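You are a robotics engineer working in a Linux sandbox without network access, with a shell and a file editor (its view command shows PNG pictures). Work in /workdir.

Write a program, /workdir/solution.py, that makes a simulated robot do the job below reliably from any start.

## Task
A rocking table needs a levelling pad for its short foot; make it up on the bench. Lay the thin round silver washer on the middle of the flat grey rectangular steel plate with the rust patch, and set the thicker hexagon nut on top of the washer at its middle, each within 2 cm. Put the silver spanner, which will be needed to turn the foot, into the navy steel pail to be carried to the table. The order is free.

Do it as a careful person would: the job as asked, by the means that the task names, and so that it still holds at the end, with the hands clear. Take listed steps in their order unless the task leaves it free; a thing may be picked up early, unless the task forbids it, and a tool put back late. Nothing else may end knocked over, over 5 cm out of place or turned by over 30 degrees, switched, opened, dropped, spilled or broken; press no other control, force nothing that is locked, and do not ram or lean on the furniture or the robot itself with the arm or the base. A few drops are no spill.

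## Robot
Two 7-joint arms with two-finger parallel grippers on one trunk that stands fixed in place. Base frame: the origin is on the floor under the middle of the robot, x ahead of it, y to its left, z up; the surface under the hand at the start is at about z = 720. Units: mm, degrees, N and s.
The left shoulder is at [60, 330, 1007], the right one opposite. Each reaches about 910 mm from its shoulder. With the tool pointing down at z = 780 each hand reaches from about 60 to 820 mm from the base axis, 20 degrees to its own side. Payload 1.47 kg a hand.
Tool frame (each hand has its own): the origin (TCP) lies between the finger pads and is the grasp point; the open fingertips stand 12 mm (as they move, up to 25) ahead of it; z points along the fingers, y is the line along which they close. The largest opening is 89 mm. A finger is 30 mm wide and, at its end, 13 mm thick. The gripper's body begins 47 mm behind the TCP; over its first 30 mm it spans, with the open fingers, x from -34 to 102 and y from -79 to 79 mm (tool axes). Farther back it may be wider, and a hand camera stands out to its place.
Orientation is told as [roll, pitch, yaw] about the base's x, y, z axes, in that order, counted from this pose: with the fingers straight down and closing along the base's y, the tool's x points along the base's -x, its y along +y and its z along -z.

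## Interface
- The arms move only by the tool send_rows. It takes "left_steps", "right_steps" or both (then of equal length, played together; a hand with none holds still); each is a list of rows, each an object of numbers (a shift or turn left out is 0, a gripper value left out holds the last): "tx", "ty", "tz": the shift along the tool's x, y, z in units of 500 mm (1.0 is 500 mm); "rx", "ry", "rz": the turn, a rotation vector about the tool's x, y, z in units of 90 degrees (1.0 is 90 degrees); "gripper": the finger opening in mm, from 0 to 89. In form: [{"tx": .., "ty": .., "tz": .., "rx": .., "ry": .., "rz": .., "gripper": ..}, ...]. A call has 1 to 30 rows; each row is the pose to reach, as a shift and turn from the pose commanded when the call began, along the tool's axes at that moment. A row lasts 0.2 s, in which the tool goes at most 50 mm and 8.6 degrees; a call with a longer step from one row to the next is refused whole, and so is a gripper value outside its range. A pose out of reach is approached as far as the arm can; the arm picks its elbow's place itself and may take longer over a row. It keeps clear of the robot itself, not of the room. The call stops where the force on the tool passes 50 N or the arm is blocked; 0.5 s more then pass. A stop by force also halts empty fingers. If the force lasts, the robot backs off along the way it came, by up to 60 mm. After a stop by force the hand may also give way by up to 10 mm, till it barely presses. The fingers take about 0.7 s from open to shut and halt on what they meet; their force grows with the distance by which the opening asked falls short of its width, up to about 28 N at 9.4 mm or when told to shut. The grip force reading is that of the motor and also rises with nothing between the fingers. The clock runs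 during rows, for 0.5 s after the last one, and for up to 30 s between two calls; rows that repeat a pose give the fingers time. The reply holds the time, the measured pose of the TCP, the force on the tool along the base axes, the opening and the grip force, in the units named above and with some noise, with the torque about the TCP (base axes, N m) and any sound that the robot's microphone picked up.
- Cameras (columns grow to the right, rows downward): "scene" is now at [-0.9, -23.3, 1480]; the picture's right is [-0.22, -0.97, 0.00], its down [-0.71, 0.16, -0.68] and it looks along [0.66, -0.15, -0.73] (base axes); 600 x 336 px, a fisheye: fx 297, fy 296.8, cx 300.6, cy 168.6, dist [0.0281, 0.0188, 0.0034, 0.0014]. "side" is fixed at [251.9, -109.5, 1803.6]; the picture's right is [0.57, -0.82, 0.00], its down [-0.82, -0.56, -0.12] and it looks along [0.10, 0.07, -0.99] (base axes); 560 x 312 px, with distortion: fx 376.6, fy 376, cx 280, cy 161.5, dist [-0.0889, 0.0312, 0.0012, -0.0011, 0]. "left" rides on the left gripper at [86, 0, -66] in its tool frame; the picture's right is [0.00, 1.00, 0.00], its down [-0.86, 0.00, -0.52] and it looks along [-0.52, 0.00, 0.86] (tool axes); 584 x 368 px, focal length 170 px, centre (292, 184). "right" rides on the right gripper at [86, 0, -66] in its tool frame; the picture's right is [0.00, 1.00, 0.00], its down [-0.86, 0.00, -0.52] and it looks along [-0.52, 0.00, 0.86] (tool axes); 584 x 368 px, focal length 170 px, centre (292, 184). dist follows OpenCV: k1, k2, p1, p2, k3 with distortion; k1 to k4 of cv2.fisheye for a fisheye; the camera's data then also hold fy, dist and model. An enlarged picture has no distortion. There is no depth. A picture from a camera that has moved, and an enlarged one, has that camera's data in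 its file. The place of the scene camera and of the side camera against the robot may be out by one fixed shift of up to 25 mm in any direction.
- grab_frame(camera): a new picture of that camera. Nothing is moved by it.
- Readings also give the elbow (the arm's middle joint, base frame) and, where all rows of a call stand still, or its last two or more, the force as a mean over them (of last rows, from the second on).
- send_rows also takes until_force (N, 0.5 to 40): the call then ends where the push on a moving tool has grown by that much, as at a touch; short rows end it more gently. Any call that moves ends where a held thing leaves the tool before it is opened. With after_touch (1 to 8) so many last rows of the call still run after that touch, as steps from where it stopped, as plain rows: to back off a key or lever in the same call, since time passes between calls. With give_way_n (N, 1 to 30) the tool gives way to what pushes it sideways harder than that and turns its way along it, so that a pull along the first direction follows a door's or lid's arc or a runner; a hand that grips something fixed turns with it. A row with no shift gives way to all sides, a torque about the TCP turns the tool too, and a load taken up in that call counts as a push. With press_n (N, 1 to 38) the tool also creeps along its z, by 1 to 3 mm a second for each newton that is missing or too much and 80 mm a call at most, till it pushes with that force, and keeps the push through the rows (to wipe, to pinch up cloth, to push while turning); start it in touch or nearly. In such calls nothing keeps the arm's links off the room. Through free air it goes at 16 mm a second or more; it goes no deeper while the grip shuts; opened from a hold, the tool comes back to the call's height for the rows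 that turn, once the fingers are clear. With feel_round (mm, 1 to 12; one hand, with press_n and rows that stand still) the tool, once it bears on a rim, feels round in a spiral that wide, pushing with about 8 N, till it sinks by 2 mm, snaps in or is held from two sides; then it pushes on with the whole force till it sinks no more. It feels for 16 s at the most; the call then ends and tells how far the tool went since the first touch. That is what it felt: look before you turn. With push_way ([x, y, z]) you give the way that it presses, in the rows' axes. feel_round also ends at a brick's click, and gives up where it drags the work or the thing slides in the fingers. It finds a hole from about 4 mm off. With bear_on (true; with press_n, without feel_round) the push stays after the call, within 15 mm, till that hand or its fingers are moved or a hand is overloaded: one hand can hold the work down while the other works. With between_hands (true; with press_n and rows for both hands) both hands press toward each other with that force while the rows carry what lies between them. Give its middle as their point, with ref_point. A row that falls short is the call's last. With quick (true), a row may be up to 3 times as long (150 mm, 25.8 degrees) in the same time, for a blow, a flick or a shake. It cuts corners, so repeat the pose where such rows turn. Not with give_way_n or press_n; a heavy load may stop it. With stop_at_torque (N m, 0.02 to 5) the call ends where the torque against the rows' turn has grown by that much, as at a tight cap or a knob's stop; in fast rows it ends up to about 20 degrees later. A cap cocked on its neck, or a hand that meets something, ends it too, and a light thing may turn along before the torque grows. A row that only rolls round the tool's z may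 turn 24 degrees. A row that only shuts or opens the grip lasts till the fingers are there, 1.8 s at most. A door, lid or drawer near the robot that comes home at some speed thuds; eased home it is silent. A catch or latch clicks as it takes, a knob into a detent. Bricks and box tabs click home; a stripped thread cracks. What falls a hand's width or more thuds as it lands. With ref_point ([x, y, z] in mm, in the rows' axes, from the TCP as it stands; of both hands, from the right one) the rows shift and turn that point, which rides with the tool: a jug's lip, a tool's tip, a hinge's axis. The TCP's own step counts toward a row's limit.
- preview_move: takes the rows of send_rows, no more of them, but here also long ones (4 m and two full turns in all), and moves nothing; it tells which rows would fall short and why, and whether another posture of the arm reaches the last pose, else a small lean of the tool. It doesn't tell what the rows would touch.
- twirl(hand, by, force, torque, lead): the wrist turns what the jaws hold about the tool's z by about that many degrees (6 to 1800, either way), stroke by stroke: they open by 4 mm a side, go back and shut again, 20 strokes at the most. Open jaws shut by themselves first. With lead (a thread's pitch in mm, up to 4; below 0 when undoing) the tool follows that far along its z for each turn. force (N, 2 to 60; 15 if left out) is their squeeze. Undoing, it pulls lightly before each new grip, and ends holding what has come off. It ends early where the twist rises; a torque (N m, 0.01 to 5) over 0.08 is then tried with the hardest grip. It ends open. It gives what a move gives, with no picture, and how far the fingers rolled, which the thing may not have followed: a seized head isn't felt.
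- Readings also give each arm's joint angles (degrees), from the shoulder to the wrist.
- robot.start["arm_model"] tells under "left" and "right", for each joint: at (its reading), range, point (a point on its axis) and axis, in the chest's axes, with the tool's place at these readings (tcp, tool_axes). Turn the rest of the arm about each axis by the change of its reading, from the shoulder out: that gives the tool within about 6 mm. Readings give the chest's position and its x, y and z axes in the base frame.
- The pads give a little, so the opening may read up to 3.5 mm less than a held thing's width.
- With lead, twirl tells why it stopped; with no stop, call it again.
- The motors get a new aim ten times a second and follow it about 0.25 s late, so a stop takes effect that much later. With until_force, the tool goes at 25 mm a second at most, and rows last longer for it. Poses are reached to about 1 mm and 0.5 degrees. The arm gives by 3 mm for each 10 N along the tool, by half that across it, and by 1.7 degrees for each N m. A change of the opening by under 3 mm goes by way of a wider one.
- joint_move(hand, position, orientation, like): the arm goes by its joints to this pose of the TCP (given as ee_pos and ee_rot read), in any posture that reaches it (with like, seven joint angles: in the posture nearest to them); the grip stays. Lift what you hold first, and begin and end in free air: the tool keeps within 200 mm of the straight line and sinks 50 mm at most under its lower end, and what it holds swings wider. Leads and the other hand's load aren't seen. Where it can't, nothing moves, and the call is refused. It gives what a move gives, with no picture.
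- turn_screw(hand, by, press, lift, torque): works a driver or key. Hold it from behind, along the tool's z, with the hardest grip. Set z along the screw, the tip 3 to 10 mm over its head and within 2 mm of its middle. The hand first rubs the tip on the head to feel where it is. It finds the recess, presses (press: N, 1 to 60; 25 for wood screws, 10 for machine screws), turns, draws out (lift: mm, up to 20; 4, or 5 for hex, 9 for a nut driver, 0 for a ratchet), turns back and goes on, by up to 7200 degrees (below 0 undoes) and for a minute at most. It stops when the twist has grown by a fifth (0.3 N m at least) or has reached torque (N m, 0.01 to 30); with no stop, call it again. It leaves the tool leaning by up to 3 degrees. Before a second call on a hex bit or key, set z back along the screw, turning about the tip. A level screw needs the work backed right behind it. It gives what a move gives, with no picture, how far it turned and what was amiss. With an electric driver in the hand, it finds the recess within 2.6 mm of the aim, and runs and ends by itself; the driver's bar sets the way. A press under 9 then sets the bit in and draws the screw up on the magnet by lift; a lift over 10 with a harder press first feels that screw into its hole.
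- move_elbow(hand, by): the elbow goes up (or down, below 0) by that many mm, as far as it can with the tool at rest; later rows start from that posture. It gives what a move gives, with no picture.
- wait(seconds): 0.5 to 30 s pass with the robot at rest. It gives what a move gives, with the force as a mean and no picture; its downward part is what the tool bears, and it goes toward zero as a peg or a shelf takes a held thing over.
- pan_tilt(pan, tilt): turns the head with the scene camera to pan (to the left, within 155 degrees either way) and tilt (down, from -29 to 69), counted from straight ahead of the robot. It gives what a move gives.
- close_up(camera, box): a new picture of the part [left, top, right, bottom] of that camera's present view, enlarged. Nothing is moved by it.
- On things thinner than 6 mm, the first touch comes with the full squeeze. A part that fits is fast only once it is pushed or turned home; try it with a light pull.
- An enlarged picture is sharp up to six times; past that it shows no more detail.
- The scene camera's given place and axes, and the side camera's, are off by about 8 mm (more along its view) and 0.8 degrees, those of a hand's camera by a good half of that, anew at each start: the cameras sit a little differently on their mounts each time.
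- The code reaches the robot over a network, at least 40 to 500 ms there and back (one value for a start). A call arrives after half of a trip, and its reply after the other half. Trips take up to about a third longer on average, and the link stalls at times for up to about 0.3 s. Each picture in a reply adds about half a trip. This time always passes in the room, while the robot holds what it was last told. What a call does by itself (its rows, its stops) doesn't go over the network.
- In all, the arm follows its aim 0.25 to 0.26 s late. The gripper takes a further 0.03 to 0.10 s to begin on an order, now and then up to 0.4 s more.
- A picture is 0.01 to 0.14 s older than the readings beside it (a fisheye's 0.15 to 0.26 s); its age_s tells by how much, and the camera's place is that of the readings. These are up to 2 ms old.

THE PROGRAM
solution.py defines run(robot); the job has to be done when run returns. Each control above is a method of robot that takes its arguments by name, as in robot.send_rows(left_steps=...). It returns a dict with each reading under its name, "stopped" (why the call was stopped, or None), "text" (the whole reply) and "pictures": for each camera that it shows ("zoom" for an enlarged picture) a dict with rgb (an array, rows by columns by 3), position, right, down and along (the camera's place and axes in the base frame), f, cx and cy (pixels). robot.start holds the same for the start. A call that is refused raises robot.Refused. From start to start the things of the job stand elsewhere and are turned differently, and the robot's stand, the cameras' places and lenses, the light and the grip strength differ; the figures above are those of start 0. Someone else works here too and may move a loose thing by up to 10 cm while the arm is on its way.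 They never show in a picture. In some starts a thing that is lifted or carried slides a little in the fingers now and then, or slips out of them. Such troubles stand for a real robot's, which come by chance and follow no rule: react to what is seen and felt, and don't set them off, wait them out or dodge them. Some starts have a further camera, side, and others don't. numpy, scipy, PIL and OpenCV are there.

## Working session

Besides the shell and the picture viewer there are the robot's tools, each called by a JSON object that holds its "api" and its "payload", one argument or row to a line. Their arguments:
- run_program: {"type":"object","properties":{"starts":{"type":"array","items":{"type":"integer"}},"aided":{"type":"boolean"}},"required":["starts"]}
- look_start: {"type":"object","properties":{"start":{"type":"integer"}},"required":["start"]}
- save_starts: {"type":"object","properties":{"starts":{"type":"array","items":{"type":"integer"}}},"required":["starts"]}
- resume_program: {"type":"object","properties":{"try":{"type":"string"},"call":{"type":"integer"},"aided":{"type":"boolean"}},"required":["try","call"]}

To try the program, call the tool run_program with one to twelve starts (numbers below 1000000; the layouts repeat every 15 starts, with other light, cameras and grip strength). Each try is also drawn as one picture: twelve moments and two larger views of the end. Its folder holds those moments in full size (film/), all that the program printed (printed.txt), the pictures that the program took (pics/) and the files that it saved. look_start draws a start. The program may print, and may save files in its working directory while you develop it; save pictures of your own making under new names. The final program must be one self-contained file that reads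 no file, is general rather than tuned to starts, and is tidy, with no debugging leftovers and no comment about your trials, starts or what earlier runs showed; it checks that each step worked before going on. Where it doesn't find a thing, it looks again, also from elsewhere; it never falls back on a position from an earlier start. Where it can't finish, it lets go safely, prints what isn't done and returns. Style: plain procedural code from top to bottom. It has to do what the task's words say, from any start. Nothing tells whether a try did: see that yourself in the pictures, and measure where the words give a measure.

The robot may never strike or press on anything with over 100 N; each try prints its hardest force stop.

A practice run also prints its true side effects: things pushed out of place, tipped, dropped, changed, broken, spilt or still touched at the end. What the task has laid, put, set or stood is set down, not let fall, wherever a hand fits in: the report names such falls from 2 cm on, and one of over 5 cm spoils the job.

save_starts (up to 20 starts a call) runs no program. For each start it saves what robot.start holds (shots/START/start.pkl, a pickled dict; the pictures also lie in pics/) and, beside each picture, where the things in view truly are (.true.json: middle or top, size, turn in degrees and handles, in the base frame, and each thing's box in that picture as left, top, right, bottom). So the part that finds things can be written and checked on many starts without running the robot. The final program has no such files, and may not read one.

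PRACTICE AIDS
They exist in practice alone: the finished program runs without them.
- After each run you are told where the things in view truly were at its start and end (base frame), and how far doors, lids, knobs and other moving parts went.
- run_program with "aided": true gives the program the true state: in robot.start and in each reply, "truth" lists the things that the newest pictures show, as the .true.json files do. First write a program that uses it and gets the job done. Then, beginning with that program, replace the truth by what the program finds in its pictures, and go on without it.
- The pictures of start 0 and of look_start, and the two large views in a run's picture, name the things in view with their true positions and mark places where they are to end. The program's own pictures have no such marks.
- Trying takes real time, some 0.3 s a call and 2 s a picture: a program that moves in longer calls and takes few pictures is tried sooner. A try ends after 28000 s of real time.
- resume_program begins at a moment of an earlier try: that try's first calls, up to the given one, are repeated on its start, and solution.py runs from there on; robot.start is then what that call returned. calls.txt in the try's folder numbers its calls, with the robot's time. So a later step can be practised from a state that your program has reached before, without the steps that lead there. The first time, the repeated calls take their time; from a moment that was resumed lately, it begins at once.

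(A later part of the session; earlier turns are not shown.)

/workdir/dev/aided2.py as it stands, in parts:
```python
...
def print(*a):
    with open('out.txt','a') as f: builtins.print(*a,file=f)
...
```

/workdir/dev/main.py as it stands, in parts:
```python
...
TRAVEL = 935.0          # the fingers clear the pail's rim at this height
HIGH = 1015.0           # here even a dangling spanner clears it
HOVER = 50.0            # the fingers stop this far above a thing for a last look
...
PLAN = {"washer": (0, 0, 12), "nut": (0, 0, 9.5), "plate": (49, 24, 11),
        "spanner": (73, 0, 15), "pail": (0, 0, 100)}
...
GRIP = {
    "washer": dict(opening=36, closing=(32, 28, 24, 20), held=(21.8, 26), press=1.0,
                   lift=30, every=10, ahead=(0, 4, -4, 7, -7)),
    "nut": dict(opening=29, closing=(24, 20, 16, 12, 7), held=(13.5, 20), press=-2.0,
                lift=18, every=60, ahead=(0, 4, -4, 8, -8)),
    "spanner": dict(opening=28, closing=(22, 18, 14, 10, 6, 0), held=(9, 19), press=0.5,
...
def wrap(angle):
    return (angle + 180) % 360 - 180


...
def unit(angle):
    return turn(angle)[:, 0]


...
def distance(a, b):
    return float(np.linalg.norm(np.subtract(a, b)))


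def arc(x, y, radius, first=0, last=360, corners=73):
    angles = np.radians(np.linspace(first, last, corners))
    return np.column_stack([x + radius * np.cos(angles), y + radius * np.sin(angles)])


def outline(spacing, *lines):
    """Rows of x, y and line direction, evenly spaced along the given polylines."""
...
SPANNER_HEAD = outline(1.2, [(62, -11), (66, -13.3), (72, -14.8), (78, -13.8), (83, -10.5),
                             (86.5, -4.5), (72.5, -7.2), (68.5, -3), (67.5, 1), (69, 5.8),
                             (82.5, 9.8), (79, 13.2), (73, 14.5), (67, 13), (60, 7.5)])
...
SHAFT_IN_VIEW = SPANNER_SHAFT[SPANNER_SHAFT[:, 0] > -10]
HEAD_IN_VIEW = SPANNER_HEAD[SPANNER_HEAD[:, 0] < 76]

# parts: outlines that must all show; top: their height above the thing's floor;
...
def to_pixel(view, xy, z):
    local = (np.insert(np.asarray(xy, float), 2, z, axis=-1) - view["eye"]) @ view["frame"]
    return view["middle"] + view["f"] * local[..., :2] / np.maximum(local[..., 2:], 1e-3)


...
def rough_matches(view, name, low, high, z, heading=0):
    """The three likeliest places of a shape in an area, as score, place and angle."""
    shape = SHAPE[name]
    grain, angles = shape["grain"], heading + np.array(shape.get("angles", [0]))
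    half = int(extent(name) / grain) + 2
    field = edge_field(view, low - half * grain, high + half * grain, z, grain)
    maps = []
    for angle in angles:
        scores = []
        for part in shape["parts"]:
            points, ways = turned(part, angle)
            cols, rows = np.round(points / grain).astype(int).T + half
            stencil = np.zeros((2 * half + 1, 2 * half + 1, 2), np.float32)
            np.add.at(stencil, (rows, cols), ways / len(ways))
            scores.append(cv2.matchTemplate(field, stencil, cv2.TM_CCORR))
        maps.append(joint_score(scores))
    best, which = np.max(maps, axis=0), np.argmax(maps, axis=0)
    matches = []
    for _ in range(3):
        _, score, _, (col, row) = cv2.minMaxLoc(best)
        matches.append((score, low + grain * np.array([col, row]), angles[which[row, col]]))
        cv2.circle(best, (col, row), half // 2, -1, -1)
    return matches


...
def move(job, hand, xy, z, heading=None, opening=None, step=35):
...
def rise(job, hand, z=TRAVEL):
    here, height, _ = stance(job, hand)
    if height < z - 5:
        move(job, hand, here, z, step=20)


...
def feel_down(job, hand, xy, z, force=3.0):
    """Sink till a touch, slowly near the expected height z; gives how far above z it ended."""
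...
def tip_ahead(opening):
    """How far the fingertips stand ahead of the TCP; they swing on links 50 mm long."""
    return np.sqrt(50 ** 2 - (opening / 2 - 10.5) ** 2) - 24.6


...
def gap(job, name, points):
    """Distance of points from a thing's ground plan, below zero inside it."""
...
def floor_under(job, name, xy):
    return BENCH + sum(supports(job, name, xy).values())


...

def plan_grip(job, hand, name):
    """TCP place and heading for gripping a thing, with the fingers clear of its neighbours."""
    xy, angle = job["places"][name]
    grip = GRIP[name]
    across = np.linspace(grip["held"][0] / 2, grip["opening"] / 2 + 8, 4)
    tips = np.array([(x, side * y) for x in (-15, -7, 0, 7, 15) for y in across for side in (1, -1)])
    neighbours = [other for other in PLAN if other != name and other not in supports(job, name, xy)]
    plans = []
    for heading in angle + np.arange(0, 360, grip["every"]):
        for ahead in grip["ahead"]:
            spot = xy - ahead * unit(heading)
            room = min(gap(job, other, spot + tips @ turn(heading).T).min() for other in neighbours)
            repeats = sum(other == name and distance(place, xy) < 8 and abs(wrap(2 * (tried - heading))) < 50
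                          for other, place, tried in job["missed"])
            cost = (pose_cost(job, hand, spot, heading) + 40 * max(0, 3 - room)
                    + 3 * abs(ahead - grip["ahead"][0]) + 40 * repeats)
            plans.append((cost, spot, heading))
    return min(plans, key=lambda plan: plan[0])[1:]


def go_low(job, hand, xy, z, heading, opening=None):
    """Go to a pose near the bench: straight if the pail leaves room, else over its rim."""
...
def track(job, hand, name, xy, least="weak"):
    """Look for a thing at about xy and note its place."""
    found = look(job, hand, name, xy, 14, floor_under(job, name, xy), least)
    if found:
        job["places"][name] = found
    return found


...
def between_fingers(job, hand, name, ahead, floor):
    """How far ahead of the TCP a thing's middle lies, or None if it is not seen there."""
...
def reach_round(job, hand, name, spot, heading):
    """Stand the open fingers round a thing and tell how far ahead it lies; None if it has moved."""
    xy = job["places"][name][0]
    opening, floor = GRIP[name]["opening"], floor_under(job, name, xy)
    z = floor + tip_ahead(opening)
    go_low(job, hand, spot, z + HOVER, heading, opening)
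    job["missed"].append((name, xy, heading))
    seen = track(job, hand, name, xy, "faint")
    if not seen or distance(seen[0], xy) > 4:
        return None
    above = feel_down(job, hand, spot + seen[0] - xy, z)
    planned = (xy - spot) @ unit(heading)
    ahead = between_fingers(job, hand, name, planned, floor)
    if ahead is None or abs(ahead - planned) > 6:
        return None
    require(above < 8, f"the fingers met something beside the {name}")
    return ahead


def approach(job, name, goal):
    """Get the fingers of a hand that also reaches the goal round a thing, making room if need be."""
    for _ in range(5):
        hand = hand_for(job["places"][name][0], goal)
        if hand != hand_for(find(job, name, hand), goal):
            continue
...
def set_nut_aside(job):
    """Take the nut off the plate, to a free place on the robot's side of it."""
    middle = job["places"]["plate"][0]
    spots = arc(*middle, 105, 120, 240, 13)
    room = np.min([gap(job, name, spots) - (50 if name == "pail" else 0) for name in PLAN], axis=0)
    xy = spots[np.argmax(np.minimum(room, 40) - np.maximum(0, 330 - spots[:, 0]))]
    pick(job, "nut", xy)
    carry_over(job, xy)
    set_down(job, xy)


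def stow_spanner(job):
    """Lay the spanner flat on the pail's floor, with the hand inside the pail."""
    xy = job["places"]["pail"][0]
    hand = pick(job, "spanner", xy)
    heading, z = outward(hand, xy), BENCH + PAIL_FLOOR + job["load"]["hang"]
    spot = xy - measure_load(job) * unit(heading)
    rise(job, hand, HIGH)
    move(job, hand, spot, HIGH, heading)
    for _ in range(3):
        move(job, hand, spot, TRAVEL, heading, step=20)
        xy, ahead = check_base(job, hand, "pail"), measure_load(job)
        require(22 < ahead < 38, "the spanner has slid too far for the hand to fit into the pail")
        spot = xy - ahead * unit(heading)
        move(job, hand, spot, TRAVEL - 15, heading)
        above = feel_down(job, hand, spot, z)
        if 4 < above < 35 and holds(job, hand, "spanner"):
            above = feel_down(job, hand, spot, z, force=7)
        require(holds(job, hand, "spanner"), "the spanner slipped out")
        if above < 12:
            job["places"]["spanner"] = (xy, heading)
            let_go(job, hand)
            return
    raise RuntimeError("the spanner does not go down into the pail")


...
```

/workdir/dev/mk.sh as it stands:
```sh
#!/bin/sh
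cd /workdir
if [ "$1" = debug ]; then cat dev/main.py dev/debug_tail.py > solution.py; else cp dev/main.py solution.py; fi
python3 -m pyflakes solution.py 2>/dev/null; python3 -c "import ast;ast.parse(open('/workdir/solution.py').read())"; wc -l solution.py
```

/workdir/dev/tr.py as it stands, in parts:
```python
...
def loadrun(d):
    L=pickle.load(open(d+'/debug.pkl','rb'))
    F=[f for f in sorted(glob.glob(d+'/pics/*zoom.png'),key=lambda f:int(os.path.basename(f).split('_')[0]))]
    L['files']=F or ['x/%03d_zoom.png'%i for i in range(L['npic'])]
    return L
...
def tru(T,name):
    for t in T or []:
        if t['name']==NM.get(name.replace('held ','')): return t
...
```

```bash
cd /workdir && python3 - <<'E'
s=open('dev/main.py').read()
def rep(a,b):
    global s
    assert s.count(a)==1,a
    s=s.replace(a,b)
rep('''HEAD_IN_VIEW = SPANNER_HEAD[SPANNER_HEAD[:, 0] < 76]
''','''SPANNER_NECK = outline(0.6, arc(73, 0, 14.4, 145, 222))
HEAD_IN_VIEW = np.vstack([SPANNER_NECK, SPANNER_HEAD[SPANNER_HEAD[:, 0] < 76]])
''')
rep('''def plan_grip(job, hand, name):
''','''def missed_grips(job, name, xy):
    """The headings from which a thing at this place has been reached for in vain."""
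    return [heading for other, place, heading in job["missed"]
            if other == name and distance(place, xy) < 8]


def plan_grip(job, hand, name):
''')
rep('''            repeats = sum(other == name and distance(place, xy) < 8 and abs(wrap(2 * (tried - heading))) < 50
                          for other, place, tried in job["missed"])
''','''            repeats = sum(abs(wrap(2 * (tried - heading))) < 50 for tried in missed_grips(job, name, xy))
''')
rep('''    """Stand the open fingers round a thing and tell how far ahead it lies; None if it has moved."""
    xy = job["places"][name][0]
    opening, floor = GRIP[name]["opening"], floor_under(job, name, xy)
    z = floor + tip_ahead(opening)
    go_low(job, hand, spot, z + HOVER, heading, opening)
    job["missed"].append((name, xy, heading))
    seen = track(job, hand, name, xy, "faint")
    if not seen or distance(seen[0], xy) > 4:
        return None
    above = feel_down(job, hand, spot + seen[0] - xy, z)
    planned = (xy - spot) @ unit(heading)
    ahead = between_fingers(job, hand, name, planned, floor)
    if ahead is None or abs(ahead - planned) > 6:
        return None
''','''    """Stand the open fingers round a thing and tell how far ahead it lies; None if it has moved.

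    Close views are shaded and cut short, so they are overruled for a thing
    that is seen from above at the same place again and again.
    """
    xy = job["places"][name][0]
    opening, floor = GRIP[name]["opening"], floor_under(job, name, xy)
    z, planned = floor + tip_ahead(opening), (xy - spot) @ unit(heading)
    settled = len(missed_grips(job, name, xy)) >= 2
    go_low(job, hand, spot, z + HOVER, heading, opening)
    job["missed"].append((name, xy, heading))
    seen = track(job, hand, name, xy, "faint")
    if seen and distance(seen[0], xy) < 4:
        spot = spot + seen[0] - xy
    elif not settled:
        return None
    above = feel_down(job, hand, spot, z)
    ahead = between_fingers(job, hand, name, planned, floor)
    if ahead is None or abs(ahead - planned) > 6:
        if not settled:
            return None
        ahead = planned
''')
rep('''    rise(job, hand, HIGH)
    move(job, hand, spot, HIGH, heading)
    for _ in range(3):
        move(job, hand, spot, TRAVEL, heading, step=20)
        xy, ahead''','''    for _ in range(3):
        rise(job, hand, HIGH)
        move(job, hand, spot, HIGH, heading)
        xy, ahead''')
rep('''        move(job, hand, spot, TRAVEL - 15, heading)
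''','''        move(job, hand, spot, TRAVEL - 15, heading, step=20)
''')
rep('''    room = np.min([gap(job, name, spots) - (50 if name == "pail" else 0) for name in PLAN], axis=0)
''','''    room = np.min([gap(job, name, spots) - (50 if name == "pail" else 0) for name in PLAN], axis=0)
''')
open('dev/main.py','w').write(s)
E
dev/mk.sh debug; awk 'length>106{print FILENAME": "FNR": "length}' dev/main.py; ls shots | tr '\n' ' '
```

```text
962 solution.py
dev/main.py: 725: 109
0 1 10 11 12 13 14 15 16 17 18 19 2 3 4 5 6 7 8 9 
```

{"api": "save_starts", "payload": {
  "starts": [200,201,202,203,204,205,206,207,208,209,210,211,212,213,214,215,216,217,218,219]
}}

```text
shots/200: start.pkl, pics/000_scene.true.json, pics/000_right.true.json, pics/000_left.true.json, pics/000_side.true.json
shots/201: start.pkl, pics/000_scene.true.json, pics/000_right.true.json, pics/000_left.true.json, pics/000_side.true.json
shots/202: start.pkl, pics/000_scene.true.json, pics/000_right.true.json, pics/000_left.true.json, pics/000_side.true.json
shots/203: start.pkl, pics/000_scene.true.json, pics/000_right.true.json, pics/000_left.true.json, pics/000_side.true.json
shots/204: start.pkl, pics/000_scene.true.json, pics/000_right.true.json, pics/000_left.true.json, pics/000_side.true.json
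shots/205: start.pkl, pics/000_scene.true.json, pics/000_right.true.json, pics/000_left.true.json, pics/000_side.true.json
shots/206: start.pkl, pics/000_scene.true.json, pics/000_right.true.json, pics/000_left.true.json, pics/000_side.true.json
shots/207: start.pkl, pics/000_scene.true.json, pics/000_right.true.json, pics/000_left.true.json, pics/000_side.true.json
shots/208: start.pkl, pics/000_scene.true.json, pics/000_right.true.json, pics/000_left.true.json, pics/000_side.true.json
shots/209: start.pkl, pics/000_scene.true.json, pics/000_right.true.json, pics/000_left.true.json, pics/000_side.true.json
shots/210: start.pkl, pics/000_scene.true.json, pics/000_right.true.json, pics/000_left.true.json, pics/000_side.true.json
shots/211: start.pkl, pics/000_scene.true.json, pics/000_right.true.json, pics/000_left.true.json, pics/000_side.true.json
shots/212: start.pkl, pics/000_scene.true.json, pics/000_right.true.json, pics/000_left.true.json, pics/000_side.true.json
shots/213: start.pkl, pics/000_scene.true.json, pics/000_right.true.json, pics/000_left.true.json, pics/000_side.true.json
shots/214: start.pkl, pics/000_scene.true.json, pics/000_right.true.json, pics/000_left.true.json, pics/000_side.true.json
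shots/215: start.pkl, pics/000_scene.true.json, pics/000_right.true.json, pics/000_left.true.json, pics/000_side.true.json
shots/216: start.pkl, pics/000_scene.true.json, pics/000_right.true.json, pics/000_left.true.json, pics/000_side.true.json
shots/217: start.pkl, pics/000_scene.true.json, pics/000_right.true.json, pics/000_left.true.json, pics/000_side.true.json
shots/218: start.pkl, pics/000_scene.true.json, pics/000_right.true.json, pics/000_left.true.json, pics/000_side.true.json
shots/219: start.pkl, pics/000_scene.true.json, pics/000_right.true.json, pics/000_left.true.json, pics/000_side.true.json
```

```bash
cd /workdir && python3 - <<'E'
from PIL import Image
W=Image.new('RGB',(584*2,368))
for i,d in enumerate(['028_start116','027_start109']): W.paste(Image.open(f'runs/{d}/pics/000_right.png').convert('RGB'),(584*i,0))
W.save('/tmp/f.png')
E
```

```text
(no output)
```

View /tmp/f.png

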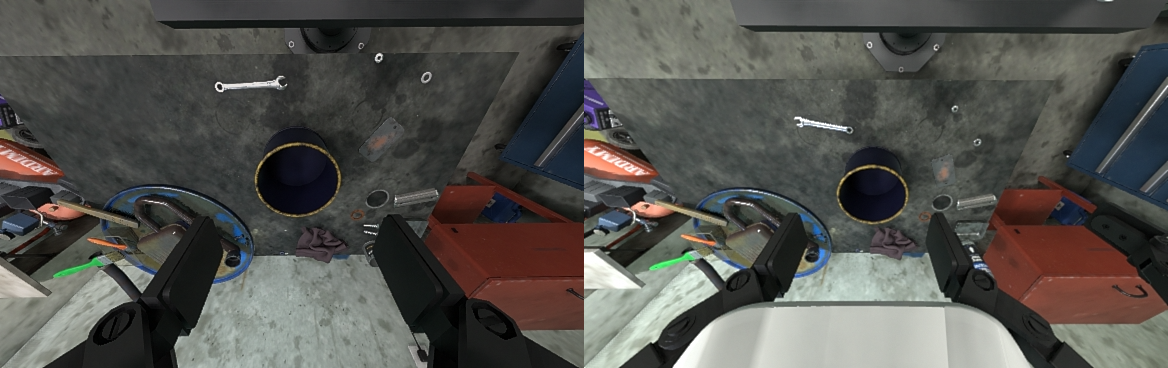

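{"api": "run_program", "payload": {
  "starts": [116,20,109,47,200,201,202,203,204,205,206,207],
  "aided": true
}}

```text
start 116: the program ran to its end; ended at 305 s after 156 calls; force stops 0; side effects: none; picture: runs/030_start116/film.png
truly, at the start (base frame, mm): washer middle [264.0, 133.0, 721.0], turned 104.0 degrees; steel hanger plate middle [418.0, 63.0, 722.0], turned -36.0 degrees; nut middle [225.0, 6.0, 724.0], turned 102.0 degrees; spanner middle [276.0, -291.0, 724.0], turned 93.0 degrees; navy steel pail middle [473.0, -181.0, 795.0], turned 83.0 degrees
truly, at the end (base frame, mm): washer middle [418.0, 63.0, 726.0], turned 103.0 degrees; steel hanger plate middle [418.0, 63.0, 722.0], turned -36.0 degrees; nut middle [418.0, 63.0, 732.0], turned 102.0 degrees; spanner middle [472.0, -181.0, 728.0], turned 21.0 degrees; navy steel pail middle [473.0, -181.0, 795.0], turned 83.0 degrees; chrome heat shield middle [625.0, 235.0, 728.0], turned -76.0 degrees
The washer is 1 mm off the plate's middle, the nut 0 mm off the washer's.
The spanner is in the pail.
The pad is made up.

start 20: the program ran to its end; ended at 260 s after 150 calls; force stops 0; side effects: none; picture: runs/030_start20/film.png
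truly, at the start (base frame, mm): washer middle [412.0, 233.0, 721.0], turned 16.0 degrees; steel hanger plate middle [466.0, 84.0, 722.0], turned -19.0 degrees; nut middle [306.0, 116.0, 724.0], turned -172.0 degrees; spanner middle [355.0, -145.0, 724.0], turned -56.0 degrees; navy steel pail middle [602.0, -156.0, 795.0], turned -20.0 degrees
truly, at the end (base frame, mm): washer middle [464.0, 82.0, 726.0], turned 24.0 degrees; steel hanger plate middle [466.0, 84.0, 722.0], turned -19.0 degrees; nut middle [464.0, 79.0, 732.0], turned -171.0 degrees; spanner middle [604.0, -155.0, 728.0], turned 19.0 degrees; navy steel pail middle [602.0, -156.0, 795.0], turned -20.0 degrees
At 108 s: the right hand stopped in row 9 (right hand): the held thing left the tool; the commanded pose is now the measured one.
The washer is 2 mm off the plate's middle, the nut 3 mm off the washer's.
The spanner is in the pail.
The pad is made up.

start 109: the program ran to its end; ended at 304 s after 175 calls; force stops 0; side effects: none; picture: runs/030_start109/film.png
truly, at the start (base frame, mm): washer middle [435.0, 169.0, 721.0], turned 175.0 degrees; steel hanger plate middle [539.0, 84.0, 722.0], turned 21.0 degrees; nut middle [336.0, 71.0, 724.0], turned 77.0 degrees; spanner middle [384.0, -310.0, 724.0], turned -99.0 degrees; navy steel pail middle [545.0, -163.0, 795.0], turned 80.0 degrees
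truly, at the end (base frame, mm): washer middle [539.0, 83.0, 726.0], turned 167.0 degrees; steel hanger plate middle [539.0, 84.0, 722.0], turned 21.0 degrees; nut middle [540.0, 81.0, 732.0], turned 78.0 degrees; spanner middle [544.0, -163.0, 728.0], turned 20.0 degrees; navy steel pail middle [545.0, -163.0, 795.0], turned 80.0 degrees
At 88 s: the right hand stopped in row 13 (right hand): the held thing left the tool; the commanded pose is now the measured one.
At 122 s: the right hand stopped in row 13 (right hand): the held thing left the tool; the commanded pose is now the measured one.
At 231 s: the left hand stopped in row 5 (left hand): the held thing left the tool; the commanded pose is now the measured one.
The washer is 1 mm off the plate's middle, the nut 3 mm off the washer's.
The spanner is in the pail.
The pad is made up.

start 47: the program ran to its end; ended at 504 s after 376 calls; force stops 0; side effects: clamp nut tipped; picture: runs/030_start47/film.png
truly, at the start (base frame, mm): washer middle [401.0, 227.0, 721.0], turned 73.0 degrees; steel hanger plate middle [479.0, 123.0, 722.0], turned 176.0 degrees; nut middle [368.0, 63.0, 724.0], turned 15.0 degrees; spanner middle [328.0, -261.0, 724.0], turned -11.0 degrees; navy steel pail middle [433.0, -81.0, 795.0], turned -165.0 degrees
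truly, at the end (base frame, mm): washer middle [479.0, 122.0, 726.0], turned 73.0 degrees; steel hanger plate middle [479.0, 123.0, 722.0], turned 176.0 degrees; nut middle [415.0, 86.0, 728.0], turned -21.0 degrees; spanner middle [435.0, -81.0, 728.0], turned 34.0 degrees; navy steel pail middle [433.0, -81.0, 795.0], turned -165.0 degrees; chrome heat shield middle [625.0, 235.0, 728.0], turned -76.0 degrees
At 210 s: the left hand stopped in row 8 (left hand): the held thing left the tool; the commanded pose is now the measured one.
At 499 s: the nut is nowhere to be seen.
The spanner is in the pail.
Not done: washer and nut are not stacked on the plate.

start 200: the program ran to its end; ended at 344 s after 170 calls; force stops 0; side effects: none; picture: runs/030_start200/film.png
truly, at the start (base frame, mm): washer middle [412.0, 233.0, 721.0], turned 16.0 degrees; steel hanger plate middle [466.0, 84.0, 722.0], turned -19.0 degrees; nut middle [306.0, 116.0, 724.0], turned -172.0 degrees; spanner middle [355.0, -145.0, 724.0], turned -56.0 degrees; navy steel pail middle [602.0, -156.0, 795.0], turned -20.0 degrees
truly, at the end (base frame, mm): washer middle [464.0, 85.0, 726.0], turned 25.0 degrees; steel hanger plate middle [466.0, 84.0, 722.0], turned -19.0 degrees; nut middle [464.0, 84.0, 732.0], turned -171.0 degrees; spanner middle [601.0, -154.0, 728.0], turned 19.0 degrees; navy steel pail middle [602.0, -156.0, 795.0], turned -20.0 degrees
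At 128 s: the right hand stopped in row 8 (right hand): the held thing left the tool; the commanded pose is now the measured one.
At 258 s: the washer slipped out.
The washer is 2 mm off the plate's middle, the nut 1 mm off the washer's.
The spanner is in the pail.
The pad is made up.

start 201: the program ran to its end; ended at 209 s after 123 calls; force stops 0; side effects: none; picture: runs/030_start201/film.png
truly, at the start (base frame, mm): washer middle [356.0, 198.0, 721.0], turned 72.0 degrees; steel hanger plate middle [410.0, 126.0, 722.0], turned 6.0 degrees; nut middle [306.0, 32.0, 724.0], turned 53.0 degrees; spanner middle [305.0, -196.0, 724.0], turned 178.0 degrees; navy steel pail middle [602.0, -133.0, 795.0], turned -145.0 degrees
truly, at the end (base frame, mm): washer middle [409.0, 125.0, 726.0], turned 73.0 degrees; steel hanger plate middle [410.0, 126.0, 722.0], turned 6.0 degrees; nut middle [410.0, 123.0, 732.0], turned 54.0 degrees; spanner middle [600.0, -133.0, 728.0], turned 21.0 degrees; navy steel pail middle [602.0, -133.0, 795.0], turned -145.0 degrees; chrome heat shield middle [625.0, 285.0, 728.0], turned -76.0 degrees
The washer is 1 mm off the plate's middle, the nut 2 mm off the washer's.
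The spanner is in the pail.
The pad is made up.

start 202: the program ran to its end; ended at 299 s after 152 calls; force stops 0; side effects: none; picture: runs/030_start202/film.png
truly, at the start (base frame, mm): washer middle [334.0, 109.0, 721.0], turned 126.0 degrees; steel hanger plate middle [389.0, -17.0, 722.0], turned -97.0 degrees; nut middle [233.0, 56.0, 724.0], turned 122.0 degrees; spanner middle [298.0, -208.0, 724.0], turned 57.0 degrees; navy steel pail middle [616.0, -76.0, 795.0], turned 87.0 degrees
truly, at the end (base frame, mm): washer middle [388.0, -18.0, 726.0], turned 116.0 degrees; steel hanger plate middle [389.0, -17.0, 722.0], turned -97.0 degrees; nut middle [389.0, -17.0, 732.0], turned 122.0 degrees; spanner middle [616.0, -76.0, 728.0], turned 25.0 degrees; navy steel pail middle [616.0, -76.0, 795.0], turned 87.0 degrees; chrome heat shield middle [625.0, 235.0, 728.0], turned -76.0 degrees
The washer is 1 mm off the plate's middle, the nut 1 mm off the washer's.
The spanner is in the pail.
The pad is made up.

start 203: the program ran to its end; ended at 271 s after 123 calls; force stops 0; side effects: none; picture: runs/030_start203/film.png
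truly, at the start (base frame, mm): washer middle [397.0, 240.0, 721.0], turned -24.0 degrees; steel hanger plate middle [471.0, 35.0, 722.0], turned 50.0 degrees; nut middle [258.0, 90.0, 724.0], turned 105.0 degrees; spanner middle [296.0, -140.0, 724.0], turned 150.0 degrees; navy steel pail middle [644.0, -184.0, 795.0], turned -84.0 degrees; chrome heat shield middle [625.0, 235.0, 728.0], turned -76.0 degrees
truly, at the end (base frame, mm): washer middle [473.0, 34.0, 726.0], turned -24.0 degrees; steel hanger plate middle [471.0, 35.0, 722.0], turned 50.0 degrees; nut middle [472.0, 32.0, 732.0], turned 105.0 degrees; spanner middle [644.0, -183.0, 728.0], turned 15.0 degrees; navy steel pail middle [644.0, -184.0, 795.0], turned -84.0 degrees; chrome heat shield middle [625.0, 235.0, 728.0], turned -76.0 degrees
The washer is 2 mm off the plate's middle, the nut 2 mm off the washer's.
The spanner is in the pail.
The pad is made up.

start 204: the program ran to its end; ended at 226 s after 156 calls; force stops 0; side effects: none; picture: runs/030_start204/film.png
truly, at the start (base frame, mm): washer middle [376.0, 130.0, 721.0], turned -64.0 degrees; steel hanger plate middle [530.0, 105.0, 722.0], turned -115.0 degrees; nut middle [345.0, 59.0, 724.0], turned 111.0 degrees; spanner middle [418.0, -26.0, 724.0], turned 169.0 degrees; navy steel pail middle [694.0, -97.0, 795.0], turned -91.0 degrees
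truly, at the end (base frame, mm): washer middle [530.0, 104.0, 726.0], turned -64.0 degrees; steel hanger plate middle [530.0, 105.0, 722.0], turned -115.0 degrees; nut middle [531.0, 103.0, 732.0], turned 111.0 degrees; spanner middle [693.0, -96.0, 728.0], turned 21.0 degrees; navy steel pail middle [694.0, -97.0, 795.0], turned -91.0 degrees
The washer is 1 mm off the plate's middle, the nut 1 mm off the washer's.
The spanner is in the pail.
The pad is made up.

start 205: the program ran to its end; ended at 262 s after 167 calls; force stops 0; side effects: none; picture: runs/030_start205/film.png
truly, at the start (base frame, mm): washer middle [425.0, 214.0, 721.0], turned -136.0 degrees; steel hanger plate middle [559.0, 117.0, 722.0], turned 74.0 degrees; nut middle [390.0, 188.0, 724.0], turned 35.0 degrees; spanner middle [327.0, -167.0, 724.0], turned 157.0 degrees; navy steel pail middle [680.0, -208.0, 795.0], turned -101.0 degrees
truly, at the end (base frame, mm): washer middle [560.0, 117.0, 726.0], turned -136.0 degrees; steel hanger plate middle [559.0, 117.0, 722.0], turned 74.0 degrees; nut middle [560.0, 116.0, 732.0], turned 30.0 degrees; spanner middle [680.0, -205.0, 728.0], turned 12.0 degrees; navy steel pail middle [680.0, -208.0, 795.0], turned -101.0 degrees
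The washer is 1 mm off the plate's middle, the nut 1 mm off the washer's.
The spanner is in the pail.
The pad is made up.

start 206: the program ran to its end; ended at 206 s after 128 calls; force stops 0; side effects: none; picture: runs/030_start206/film.png
truly, at the start (base frame, mm): washer middle [264.0, 133.0, 721.0], turned 104.0 degrees; steel hanger plate middle [418.0, 63.0, 722.0], turned -36.0 degrees; nut middle [225.0, 6.0, 724.0], turned 102.0 degrees; spanner middle [276.0, -291.0, 724.0], turned 93.0 degrees; navy steel pail middle [473.0, -181.0, 795.0], turned 83.0 degrees; exhaust paint lid middle [625.0, 105.0, 722.0], turned -90.0 degrees; chrome heat shield middle [625.0, 235.0, 728.0], turned -76.0 degrees
truly, at the end (base frame, mm): washer middle [418.0, 63.0, 726.0], turned 104.0 degrees; steel hanger plate middle [418.0, 63.0, 722.0], turned -36.0 degrees; nut middle [419.0, 61.0, 732.0], turned 102.0 degrees; spanner middle [473.0, -181.0, 728.0], turned 21.0 degrees; navy steel pail middle [473.0, -181.0, 795.0], turned 83.0 degrees; chrome heat shield middle [625.0, 235.0, 728.0], turned -76.0 degrees
The washer is 0 mm off the plate's middle, the nut 2 mm off the washer's.
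The spanner is in the pail.
The pad is made up.

start 207: the program ran to its end; ended at 196 s after 123 calls; force stops 0; side effects: none; picture: runs/030_start207/film.png
truly, at the start (base frame, mm): washer middle [348.0, 286.0, 721.0], turned 132.0 degrees; steel hanger plate middle [479.0, 117.0, 722.0], turned -179.0 degrees; nut middle [285.0, 132.0, 724.0], turned -87.0 degrees; spanner middle [298.0, -204.0, 724.0], turned 70.0 degrees; navy steel pail middle [511.0, -173.0, 795.0], turned -155.0 degrees
truly, at the end (base frame, mm): washer middle [478.0, 116.0, 726.0], turned 131.0 degrees; steel hanger plate middle [479.0, 117.0, 722.0], turned -179.0 degrees; nut middle [478.0, 115.0, 732.0], turned -87.0 degrees; spanner middle [512.0, -173.0, 728.0], turned 20.0 degrees; navy steel pail middle [511.0, -173.0, 795.0], turned -155.0 degrees; chrome heat shield middle [625.0, 235.0, 728.0], turned -76.0 degrees
The washer is 1 mm off the plate's middle, the nut 1 mm off the washer's.
The spanner is in the pail.
The pad is made up.
```

```bash
cd /workdir && python3 dev/tr.py runs/030_start47 196 226 | cut -c1-220; python3 dev/q6.py 'runs/030_*' | grep SLIP; cat dev/scen_carry.py | head -60
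```

```text
128 198.9 l [369  71 795] [   0    0 -104] w 29.0 f 0.0 F [0 0 0] move<go_low<reach_round 
129 198.9 pic 154 look<track<reach_round  [nut 0.72 @[368.2  63.8] 16 true [368.  63. 724.] 15]
130 201.3 l [370  71 755] [   0    0 -104] w 29.0 f 0.1 F [1 0 0] feel_down<reach_round<approach 
131 203.5 l [370  71 745] [   0    0 -104] w 29.0 f 0.0 F [0 0 0] feel_down<reach_round<approach stopped in row 8 (left hand): the force on the tool changed by as much
132 203.5 pic 157 look<between_fingers<reach_round  [held nut 0.56 @[367.6  62.3] 75 true [368.  63. 724.] 15]
133 206.6 l [370  72 747] [   0    0 -104] w 15.9 f 26.2 F [-1  0  0] stack<put_in_place<work 
134 207.7 l [371  72 765] [   0    0 -104] w 15.9 f 25.9 F [0 0 0] move<pick<stack 
135 209.9 l [433 105 765] [   0    0 -152] w 5.9 f 0.1 F [2 1 0] move<go_low<carry_over stopped in row 8 (left hand): the held thing left the tool; the comman
136 211.2 l [432 104 764] [   0    0 -151] w 17.1 f 0.1 F [-1  0  0] put_back<back_off<get_clear 
137 212.6 l [433 104 790] [   0    0 -151] w 17.1 f 0.1 F [1 0 0] move<let_go<put_back 
138 214.8 l [432 104 934] [   0    0 -151] w 17.1 f 0.1 F [ 0  0 -1] move<rise<park 
139 217.2 l [ 321  380 1015] [   0    0 -169] w 17.1 f 0.0 F [0 0 0] move<park<back_off 
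140 219.5 l [438 142 935] [  0   0 154] w 35.7 f 0.1 F [ 0  0 -1] move<fly<seen_from_above 
141 219.5 pic 168 look<track<seen_from_above  [plate 0.96 @[479.6 122.8] 177 true [479. 123. 722.] 176]
142 219.5 pic 169 look<part_to_stack<work  [nut hole 0.37 @[478.6 120.7] 0 true [415.  86. 728.] -21]
143 219.5 pic 170 look<part_to_stack<work  [washer 0.92 @[479.3 121.6] 0 true [479. 122. 726.] 73]
144 221.3 l [386 125 934] [  0   0 148] w 35.7 f 0.0 F [ 0 -1  0] move<fly<seen_from_above 
145 221.3 pic 172 look<track<seen_from_above  [nut 0.25 @[416.4  85.1] 4 true [415.  86. 728.] -21]
146 221.3 pic 173 find<approach<pick 
147 221.3 pic 174 look<likely_places<find  [nut 0.25 @[477.2 122.4] 14 true [415.  86. 728.] -21]
148 221.3 pic 175 look<likely_places<find  [nut 0.24 @[416.4  85.4] 1 true [415.  86. 728.] -21]
149 221.3 pic 176 look<likely_places<find  [nut 0.24 @[477.  122.3] 18 true [415.  86. 728.] -21]
150 224.5 l [ 481  131 1049] [   0    0 -180] w 88.7 f 0.1 F [-1  0  0] move<fly<search 
151 224.5 pic 178 find<approach<pick 
152 224.5 pic 179 look<likely_places<search  [nut 0.25 @[413.3  83.7] 44 true [415.  86. 728.] -21]
153 224.5 pic 181 look<likely_places<search  [nut 0.30 @[ 373.1 -126.4] 36 true [415.  86. 728.] -21]
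154 224.5 pic 182 look<likely_places<search  [nut 0.17 @[413.9 -26.3] 20 true [415.  86. 728.] -21]
030_start20 SLIP t=108 right at [393. -62. 908.] from [392. -62. 771.] ['move', 'rise']
030_start47 SLIP t=210 left at [433. 105. 765.] from [371.  72. 765.] ['move', 'go_low']
030_start109 SLIP t=88 right at [ 388. -281. 1014.] from [ 388. -279.  770.] ['move', 'rise']
030_start109 SLIP t=122 right at [ 366. -283.  995.] from [ 367. -284.  769.] ['move', 'rise']
030_start109 SLIP t=231 left at [484. 121. 773.] from [434. 168. 774.] ['move', 'go_low']
030_start200 SLIP t=128 right at [ 356. -203.  895.] from [ 356. -205.  770.] ['move', 'rise']


_carry = carry_over
_left = {"washer": 2, "nut": 3}
def carry_over(job, xy):
    load = job["load"]; name, hand = load["name"], load["hand"]
    if _left[name] and gap(job, "plate", xy) < 0 and pail_gap(job, xy, stance(job, hand)[2]) > 25:
        _left[name] -= 1
        rng = np.random.default_rng(int(job["reading"]["time"] * 1000 + job["reading"]["left_ee_pos"][0] * 100))
        here, z, h = stance(job, hand)
        way = (xy - here) / distance(xy, here)
        want = rng.uniform(-5, 6)
        pts = np.array([here + way * d for d in np.arange(-60, distance(xy, here))])
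        p = pts[np.argmin(np.abs(gap(job, "plate", pts) - want))]
        move(job, hand, p - 25 * way, z, h)
        w = job["reading"][hand + "_width"]
        position, axes = pose_in(job["reading"], hand)
        rows = []
        for i, g in enumerate([None, w + 12, w + 12, w + 12]):
            sh = axes.T @ np.r_[way * 18 * (i + 1), 0] / 500
            rows.append(dict(tx=float(sh[0]), ty=float(sh[1]), tz=float(sh[2]), **({"gripper": g} if g else {})))
        send(job, hand, rows)
        raise RuntimeError(f"STAGED drop of {name}, gap {want:.0f}")
    _carry(job, xy)
def run(robot):
    job = dict(robot=robot, reading=robot.start, places={}, load=None, missed=[], mounts={hand: np.zeros(6) for hand in SIDE})
    calibrate(job, "left"); calibrate(job, "right")
    locate(job, "pail", "right")
    print("stacked", work(job, part_to_stack, 20))
    get_clear(job)
```

```bash
cd /workdir && python3 - <<'E'
from PIL import Image
W=Image.new('RGB',(584*2,368))
for i,n in enumerate(['172','175']): W.paste(Image.open(f'runs/030_start47/pics/{n}_zoom.png').convert('RGB'),(584*i,0))
W.save('/tmp/f.png')
E
cat > dev/q14.py <<'E'
# nuts that lay on their side, from the logged truth
import sys,glob;sys.path.insert(0,'dev')
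from tr import *
for d in sorted(glob.glob('runs/0*')):
    if not os.path.exists(d+'/debug.pkl'): continue
    try: L=loadrun(d)
    except Exception as e: continue
    seen=[]
    for m in L.get('matches',[]):
        t=tru(m['truth'],'nut')
        if t and m['name']=='nut' and np.linalg.norm(np.array(t['centre'][:2])-m['xy'])<15:
            k=(tuple(t['centre']),t['yaw'])
            if t['centre'][2] not in (724,729,732,731) and k not in [s[0] for s in seen]: seen.append((k,m['npic'],{a:b for a,b in t.items() if a not in('name','centre','yaw','box')}))
    if seen: print(d,os.path.exists(d+'/pics'),seen)
E
python3 dev/q14.py | cut -c1-400
```

```text
runs/011_start11 False [(((417.0, 78.0, 778.0), 102.0), 181, {'size': [19.0, 16.0, 8.0], 'tilt': 0, 'foot_top_z': [774.0, 782.0]})]
runs/011_start12 False [(((467.0, 124.0, 778.0), -87.0), 40, {'size': [19.0, 16.0, 8.0], 'tilt': 0, 'foot_top_z': [774.0, 782.0]})]
runs/011_start13 False [(((405.0, 216.0, 778.0), 10.0), 46, {'size': [19.0, 16.0, 8.0], 'tilt': 0, 'foot_top_z': [774.0, 782.0]})]
runs/011_start14 False [(((455.0, 74.0, 778.0), -43.0), 57, {'size': [19.0, 16.0, 8.0], 'tilt': 0, 'foot_top_z': [774.0, 782.0]})]
runs/011_start3 False [(((423.0, 172.0, 778.0), -14.0), 67, {'size': [19.0, 16.0, 8.0], 'tilt': 0, 'foot_top_z': [774.0, 782.0]})]
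runs/011_start4 False [(((527.0, 94.0, 778.0), 78.0), 144, {'size': [19.0, 16.0, 8.0], 'tilt': 1, 'foot_top_z': [774.0, 782.0]})]
runs/011_start5 False [(((459.0, 94.0, 776.0), -173.0), 45, {'size': [19.0, 16.0, 8.0], 'tilt': 0, 'foot_top_z': [772.0, 780.0]})]
runs/011_start7 False [(((382.0, -28.0, 778.0), 122.0), 42, {'size': [19.0, 16.0, 8.0], 'tilt': 1, 'foot_top_z': [774.0, 782.0]})]
runs/011_start8 False [(((466.0, 47.0, 778.0), 105.0), 90, {'size': [19.0, 16.0, 8.0], 'tilt': 0, 'foot_top_z': [773.0, 782.0]})]
runs/011_start9 False [(((525.0, 121.0, 777.0), 111.0), 54, {'size': [19.0, 16.0, 8.0], 'tilt': 0, 'foot_top_z': [773.0, 781.0]})]
runs/015_start5 True [(((492.0, 146.0, 728.0), 128.0), 40, {'size': [19.0, 16.0, 8.0], 'tilt': 90, 'foot_top_z': [716.0, 740.0]})]
runs/015_start9 True [(((496.0, 126.0, 727.0), 117.0), 56, {'size': [19.0, 16.0, 8.0], 'tilt': 25, 'foot_top_z': [718.0, 736.0]}), (((493.0, 127.0, 726.0), 119.0), 117, {'size': [19.0, 16.0, 8.0], 'tilt': 19, 'foot_top_z': [719.0, 734.0]})]
runs/017_start13 True [(((408.0, 183.0, 730.0), -152.0), 63, {'size': [19.0, 16.0, 8.0], 'tilt': 170, 'foot_top_z': [724.0, 736.0]})]
runs/017_start14 True [(((440.0, 64.0, 733.0), -59.0), 68, {'size': [19.0, 16.0, 8.0], 'tilt': 90, 'foot_top_z': [725.0, 741.0]})]
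runs/017_start5 True [(((383.0, 102.0, 728.0), 107.0), 55, {'size': [19.0, 16.0, 8.0], 'tilt': 90, 'foot_top_z': [716.0, 740.0]})]
runs/017_start9 True [(((476.0, 97.0, 728.0), 54.0), 72, {'size': [19.0, 16.0, 8.0], 'tilt': 90, 'foot_top_z': [716.0, 740.0]})]
runs/018_start0 True [(((316.0, 8.0, 728.0), 119.0), 61, {'size': [19.0, 16.0, 8.0], 'tilt': 90, 'foot_top_z': [716.0, 740.0]})]
runs/018_start1 True [(((424.0, 77.0, 728.0), 17.0), 72, {'size': [19.0, 16.0, 8.0], 'tilt': 90, 'foot_top_z': [720.0, 736.0]})]
runs/018_start11 True [(((372.0, 46.0, 727.0), 100.0), 53, {'size': [19.0, 16.0, 8.0], 'tilt': 22, 'foot_top_z': [719.0, 735.0]}), (((370.0, 49.0, 727.0), 97.0), 75, {'size': [19.0, 16.0, 8.0], 'tilt': 25, 'foot_top_z': [718.0, 736.0]})]
runs/018_start14 True [(((508.0, 32.0, 728.0), -64.0), 91, {'size': [19.0, 16.0, 8.0], 'tilt': 28, 'foot_top_z': [719.0, 737.0]})]
runs/018_start2 True [(((403.0, 63.0, 727.0), 23.0), 60, {'size': [19.0, 16.0, 8.0], 'tilt': 22, 'foot_top_z': [719.0, 735.0]})]
runs/018_start7 True [(((352.0, 4.0, 727.0), 84.0), 92, {'size': [19.0, 16.0, 8.0], 'tilt': 28, 'foot_top_z': [720.0, 735.0]}), (((410.0, -12.0, 730.0), 87.0), 103, {'size': [19.0, 16.0, 8.0], 'tilt': 9, 'foot_top_z': [725.0, 736.0]})]
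runs/020_start0 True [(((316.0, 11.0, 728.0), 107.0), 142, {'size': [19.0, 16.0, 8.0], 'tilt': 90, 'foot_top_z': [716.0, 740.0]})]
runs/020_start13 True [(((369.0, 173.0, 728.0), 102.0), 75, {'size': [19.0, 16.0, 8.0], 'tilt': 90, 'foot_top_z': [716.0, 740.0]})]
runs/020_start3 True [(((379.0, 181.0, 728.0), 169.0), 154, {'size': [19.0, 16.0, 8.0], 'tilt': 90, 'foot_top_z': [720.0, 736.0]})]
runs/020_start5 True [(((401.0, 94.0, 727.0), -166.0), 148, {'size': [19.0, 16.0, 8.0], 'tilt': 26, 'foot_top_z': [718.0, 736.0]})]
runs/020_start6 True [(((364.0, 84.0, 728.0), 46.0), 78, {'size': [19.0, 16.0, 8.0], 'tilt': 30, 'foot_top_z': [718.0, 737.0]})]
runs/020_start8 True [(((429.0, 46.0, 727.0), 106.0), 99, {'size': [19.0, 16.0, 8.0], 'tilt': 27, 'foot_top_z': [718.0, 736.0]})]
runs/020_start9 True [(((482.0, 105.0, 728.0), 134.0), 80, {'size': [19.0, 16.0, 8.0], 'tilt': 90, 'foot_top_z': [716.0, 740.0]})]
runs/030_start47 True [(((415.0, 86.0, 728.0), -21.0), 74, {'size': [19.0, 16.0, 8.0], 'tilt': 90, 'foot_top_z': [720.0, 736.0]})]
```

View /tmp/f.png

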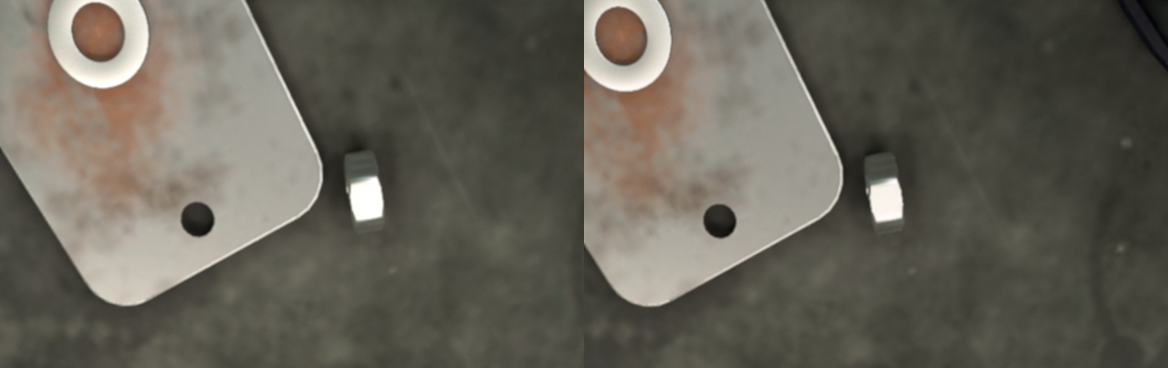

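```bash
cd /workdir && for r in 015 017 018 020; do d=$(ls -d runs/${r}_* | head -1); echo $d; grep -nE "^LIFT|^CARRY|lift=|BENCH \+ [A-Za-z0-9\[\]\"]* \+ height" $d/solution.py | cut -c1-150; echo "nut drops: $(cat runs/${r}_*/printed.txt | grep -c 'drop of nut')"; done; cat runs/017_start13/printed.txt; ls runs/017_start13; python3 - <<'E'
import sys;sys.path.insert(0,'/workdir/dev')
from tr import *
L=loadrun('/workdir/runs/017_start13');print([t for t in L['truth'] if t['name']=='nut'])
E
```

```text
runs/015_start0
nut drops: 0
runs/017_start0
16:CARRY = 25.0            # a small part is carried only this high, in case it slips
nut drops: 22
runs/018_start0
16:CARRY = 735.0           # a small part's underside on its way: over the pad, with no far fall
nut drops: 19
runs/020_start0
40:                   lift=30, every=10, ahead=(0, 4, -4, 7, -7)),
42:                lift=18, every=60, ahead=(0, 4, -4, 8, -8)),
44:                    lift=25, every=360, ahead=(30,)),
nut drops: 21
At 102 s: the left hand stopped in row 4 (left hand): the held thing left the tool; the commanded pose is now the measured one.
At 131 s: STAGED drop of washer, gap 9.
At 196 s: STAGED drop of nut, gap 4.
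At 226 s: STAGED drop of nut, gap -21.
The washer is 1 mm off the plate's middle, the nut 1 mm off the washer's.
stacked True
calls.txt
debug.pkl
film
film.png
pics
printed.txt
solution.py
[{'name': 'nut', 'centre': [416.0, 201.0, 732.0], 'size': [19.0, 16.0, 8.0], 'yaw': -150.0, 'tilt': 180, 'foot_top_z': [728.0, 736.0]}]
```

```bash
cd /workdir && tail -1 runs/017_start13/calls.txt; printf 'def run(robot):\n    print([t for t in robot.start.get("truth", []) if t["name"] == "nut"], list(robot.start.get("pictures", {})))\n' > solution.py; python3 - <<'E'
import sys,glob;sys.path.insert(0,'/workdir/dev')
from tr import *
import main as S
for d in '015_start5 017_start14 017_start5 017_start9 018_start0 018_start1 020_start0 020_start13 020_start3 020_start9 030_start47'.split():
    L=loadrun('/workdir/runs/'+d)
    for i,c in enumerate(L['calls']):
        t=tru(c.get('truth'),'nut')
        if t and t['tilt']==90: break
    for j in range(i,len(L['calls'])):
        if L['calls'][j]['call']=='send_rows' and 'seen_from_above' in L['calls'][j]['stack']: break
    lost=[c for c in L['calls'][:j] if 'put_back' in c['stack']]
    pl=tru(L['truth'],'plate') or [tru(c.get('truth'),'plate') for c in L['calls'] if tru(c.get('truth'),'plate')][-1]
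    job=dict(places=dict(plate=(np.array(pl['centre'][:2]),pl['yaw'])))
    t=[tru(c.get('truth'),'nut') for c in L['calls'] if tru(c.get('truth'),'nut') and tru(c.get('truth'),'nut')['tilt']==90][-1]
    print(d,'resume at',j,'nut',t['centre'],t['yaw'],'gap',S.gap(job,'plate',np.array(t['centre'][:2])).round(),'hand at loss',lost[-1]['left_ee_pos'][:2] if lost else None)
E
```

```text
169 272.1 s send_rows
015_start5 resume at 59 nut [492.0, 146.0, 728.0] 128.0 gap 32.0 hand at loss [488.8, 143.8]
017_start14 resume at 133 nut [440.0, 64.0, 733.0] -59.0 gap -7.0 hand at loss [479.2, 61.9]
017_start5 resume at 106 nut [383.0, 102.0, 728.0] 107.0 gap 24.0 hand at loss [448.7, 85.9]
017_start9 resume at 140 nut [476.0, 97.0, 728.0] 54.0 gap 11.0 hand at loss [535.3, 105.6]
018_start0 resume at 108 nut [316.0, 8.0, 728.0] 119.0 gap 13.0 hand at loss [373.9, 11.7]
018_start1 resume at 141 nut [424.0, 77.0, 728.0] 17.0 gap 8.0 hand at loss [464.9, 117.3]
020_start0 resume at 310 nut [316.0, 11.0, 728.0] 107.0 gap 10.0 hand at loss [376.7, 12.5]
020_start13 resume at 144 nut [369.0, 173.0, 728.0] 102.0 gap 16.0 hand at loss [420.2, 206.1]
020_start3 resume at 338 nut [379.0, 181.0, 728.0] 169.0 gap 17.0 hand at loss [440.9, 165.8]
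020_start9 resume at 162 nut [482.0, 105.0, 728.0] 134.0 gap 9.0 hand at loss [526.2, 106.0]
030_start47 resume at 139 nut [415.0, 86.0, 728.0] -21.0 gap 10.0 hand at loss [432.8, 104.3]
```

{"api": "resume_program", "payload": {
  "try": "017_start13",
  "call": 169,
  "aided": true
}}

```text
start 13: the program ran to its end; ended at 272 s after 0 calls; force stops 0; side effects: none; picture: runs/031_start13/film.png
truly, at the start (base frame, mm): washer middle [326.0, 254.0, 721.0], turned -126.0 degrees; steel hanger plate middle [415.0, 203.0, 722.0], turned 101.0 degrees; nut middle [263.0, 72.0, 724.0], turned 10.0 degrees; spanner middle [325.0, -40.0, 724.0], turned 108.0 degrees; navy steel pail middle [623.0, -205.0, 795.0], turned -7.0 degrees
truly, at the end (base frame, mm): washer middle [415.0, 203.0, 726.0], turned -127.0 degrees; steel hanger plate middle [415.0, 203.0, 722.0], turned 101.0 degrees; nut middle [376.0, 181.0, 727.0], turned 68.0 degrees; spanner middle [325.0, -40.0, 724.0], turned 108.0 degrees; navy steel pail middle [623.0, -205.0, 795.0], turned -7.0 degrees; chrome heat shield middle [625.0, 235.0, 728.0], turned -76.0 degrees
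[{'name': 'nut', 'centre': [376.0, 181.0, 727.0], 'size': [19.0, 16.0, 8.0], 'yaw': 68.0, 'tilt': 18, 'foot_top_z': [719.0, 734.0]}] []
```

```bash
cd /workdir && cat > dev/q15.py <<'E'
import sys,glob,pickle;sys.path.insert(0,'dev')
from tr import *
import main as S
from PIL import Image
import cv2
pos=[];neg=[]
for d in '015_start5 017_start14 017_start5 017_start9 018_start0 018_start1 020_start0 020_start13 020_start3 020_start9 030_start47'.split():
    L=loadrun('runs/'+d);n=0
    for m in L['matches']:
        t=tru(m['truth'],'nut')
        if not t or t['tilt']!=90: continue
        v=m['view'];xy=np.array(t['centre'][:2]);px=S.to_pixel(v,xy,t['centre'][2])
        off=S.distance(v['eye'][:2],xy)
        if not(40<px[0]<544 and 40<px[1]<328) or v['eye'][2]>1030 or v['eye'][2]<950 or off>130: continue
        v=dict(v,rgb=np.array(Image.open(L['files'][m['npic']-1]).convert('RGB')))
        pos.append((d,m['npic'],v,xy,t['centre'][2]-8,t['yaw'],off,m['radius']))
pickle.dump(pos,open('/tmp/stand.pkl','wb'))
ims=[];used={}
for d,n,v,xy,fl,yaw,off,r in pos:
    used[d]=used.get(d,0)+1
    if used[d]>3: continue
    g=np.dstack(np.meshgrid(np.arange(-18,18,0.25),np.arange(-18,18,0.25)))
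    px=(S.to_pixel(v,xy+g,fl+12)-0.5).astype(np.float32)
    im=cv2.remap(v['rgb'],px,None,cv2.INTER_LINEAR);cv2.putText(im,f"{d[:3]}_{d[9:]} o{off:.0f} f{v['f']:.0f}",(1,10),0,0.35,(255,255,0));ims.append(im)
print(len(pos),used)
while len(ims)%9: ims.append(ims[0]*0)
Image.fromarray(np.vstack([np.hstack(ims[i:i+9]) for i in range(0,len(ims),9)])).save('/tmp/n.png')
E
python3 dev/q15.py
```

```text
28 {'015_start5': 4, '017_start14': 7, '017_start5': 1, '017_start9': 2, '018_start0': 1, '018_start1': 3, '020_start0': 1, '020_start13': 3, '020_start3': 1, '020_start9': 2, '030_start47': 3}
```

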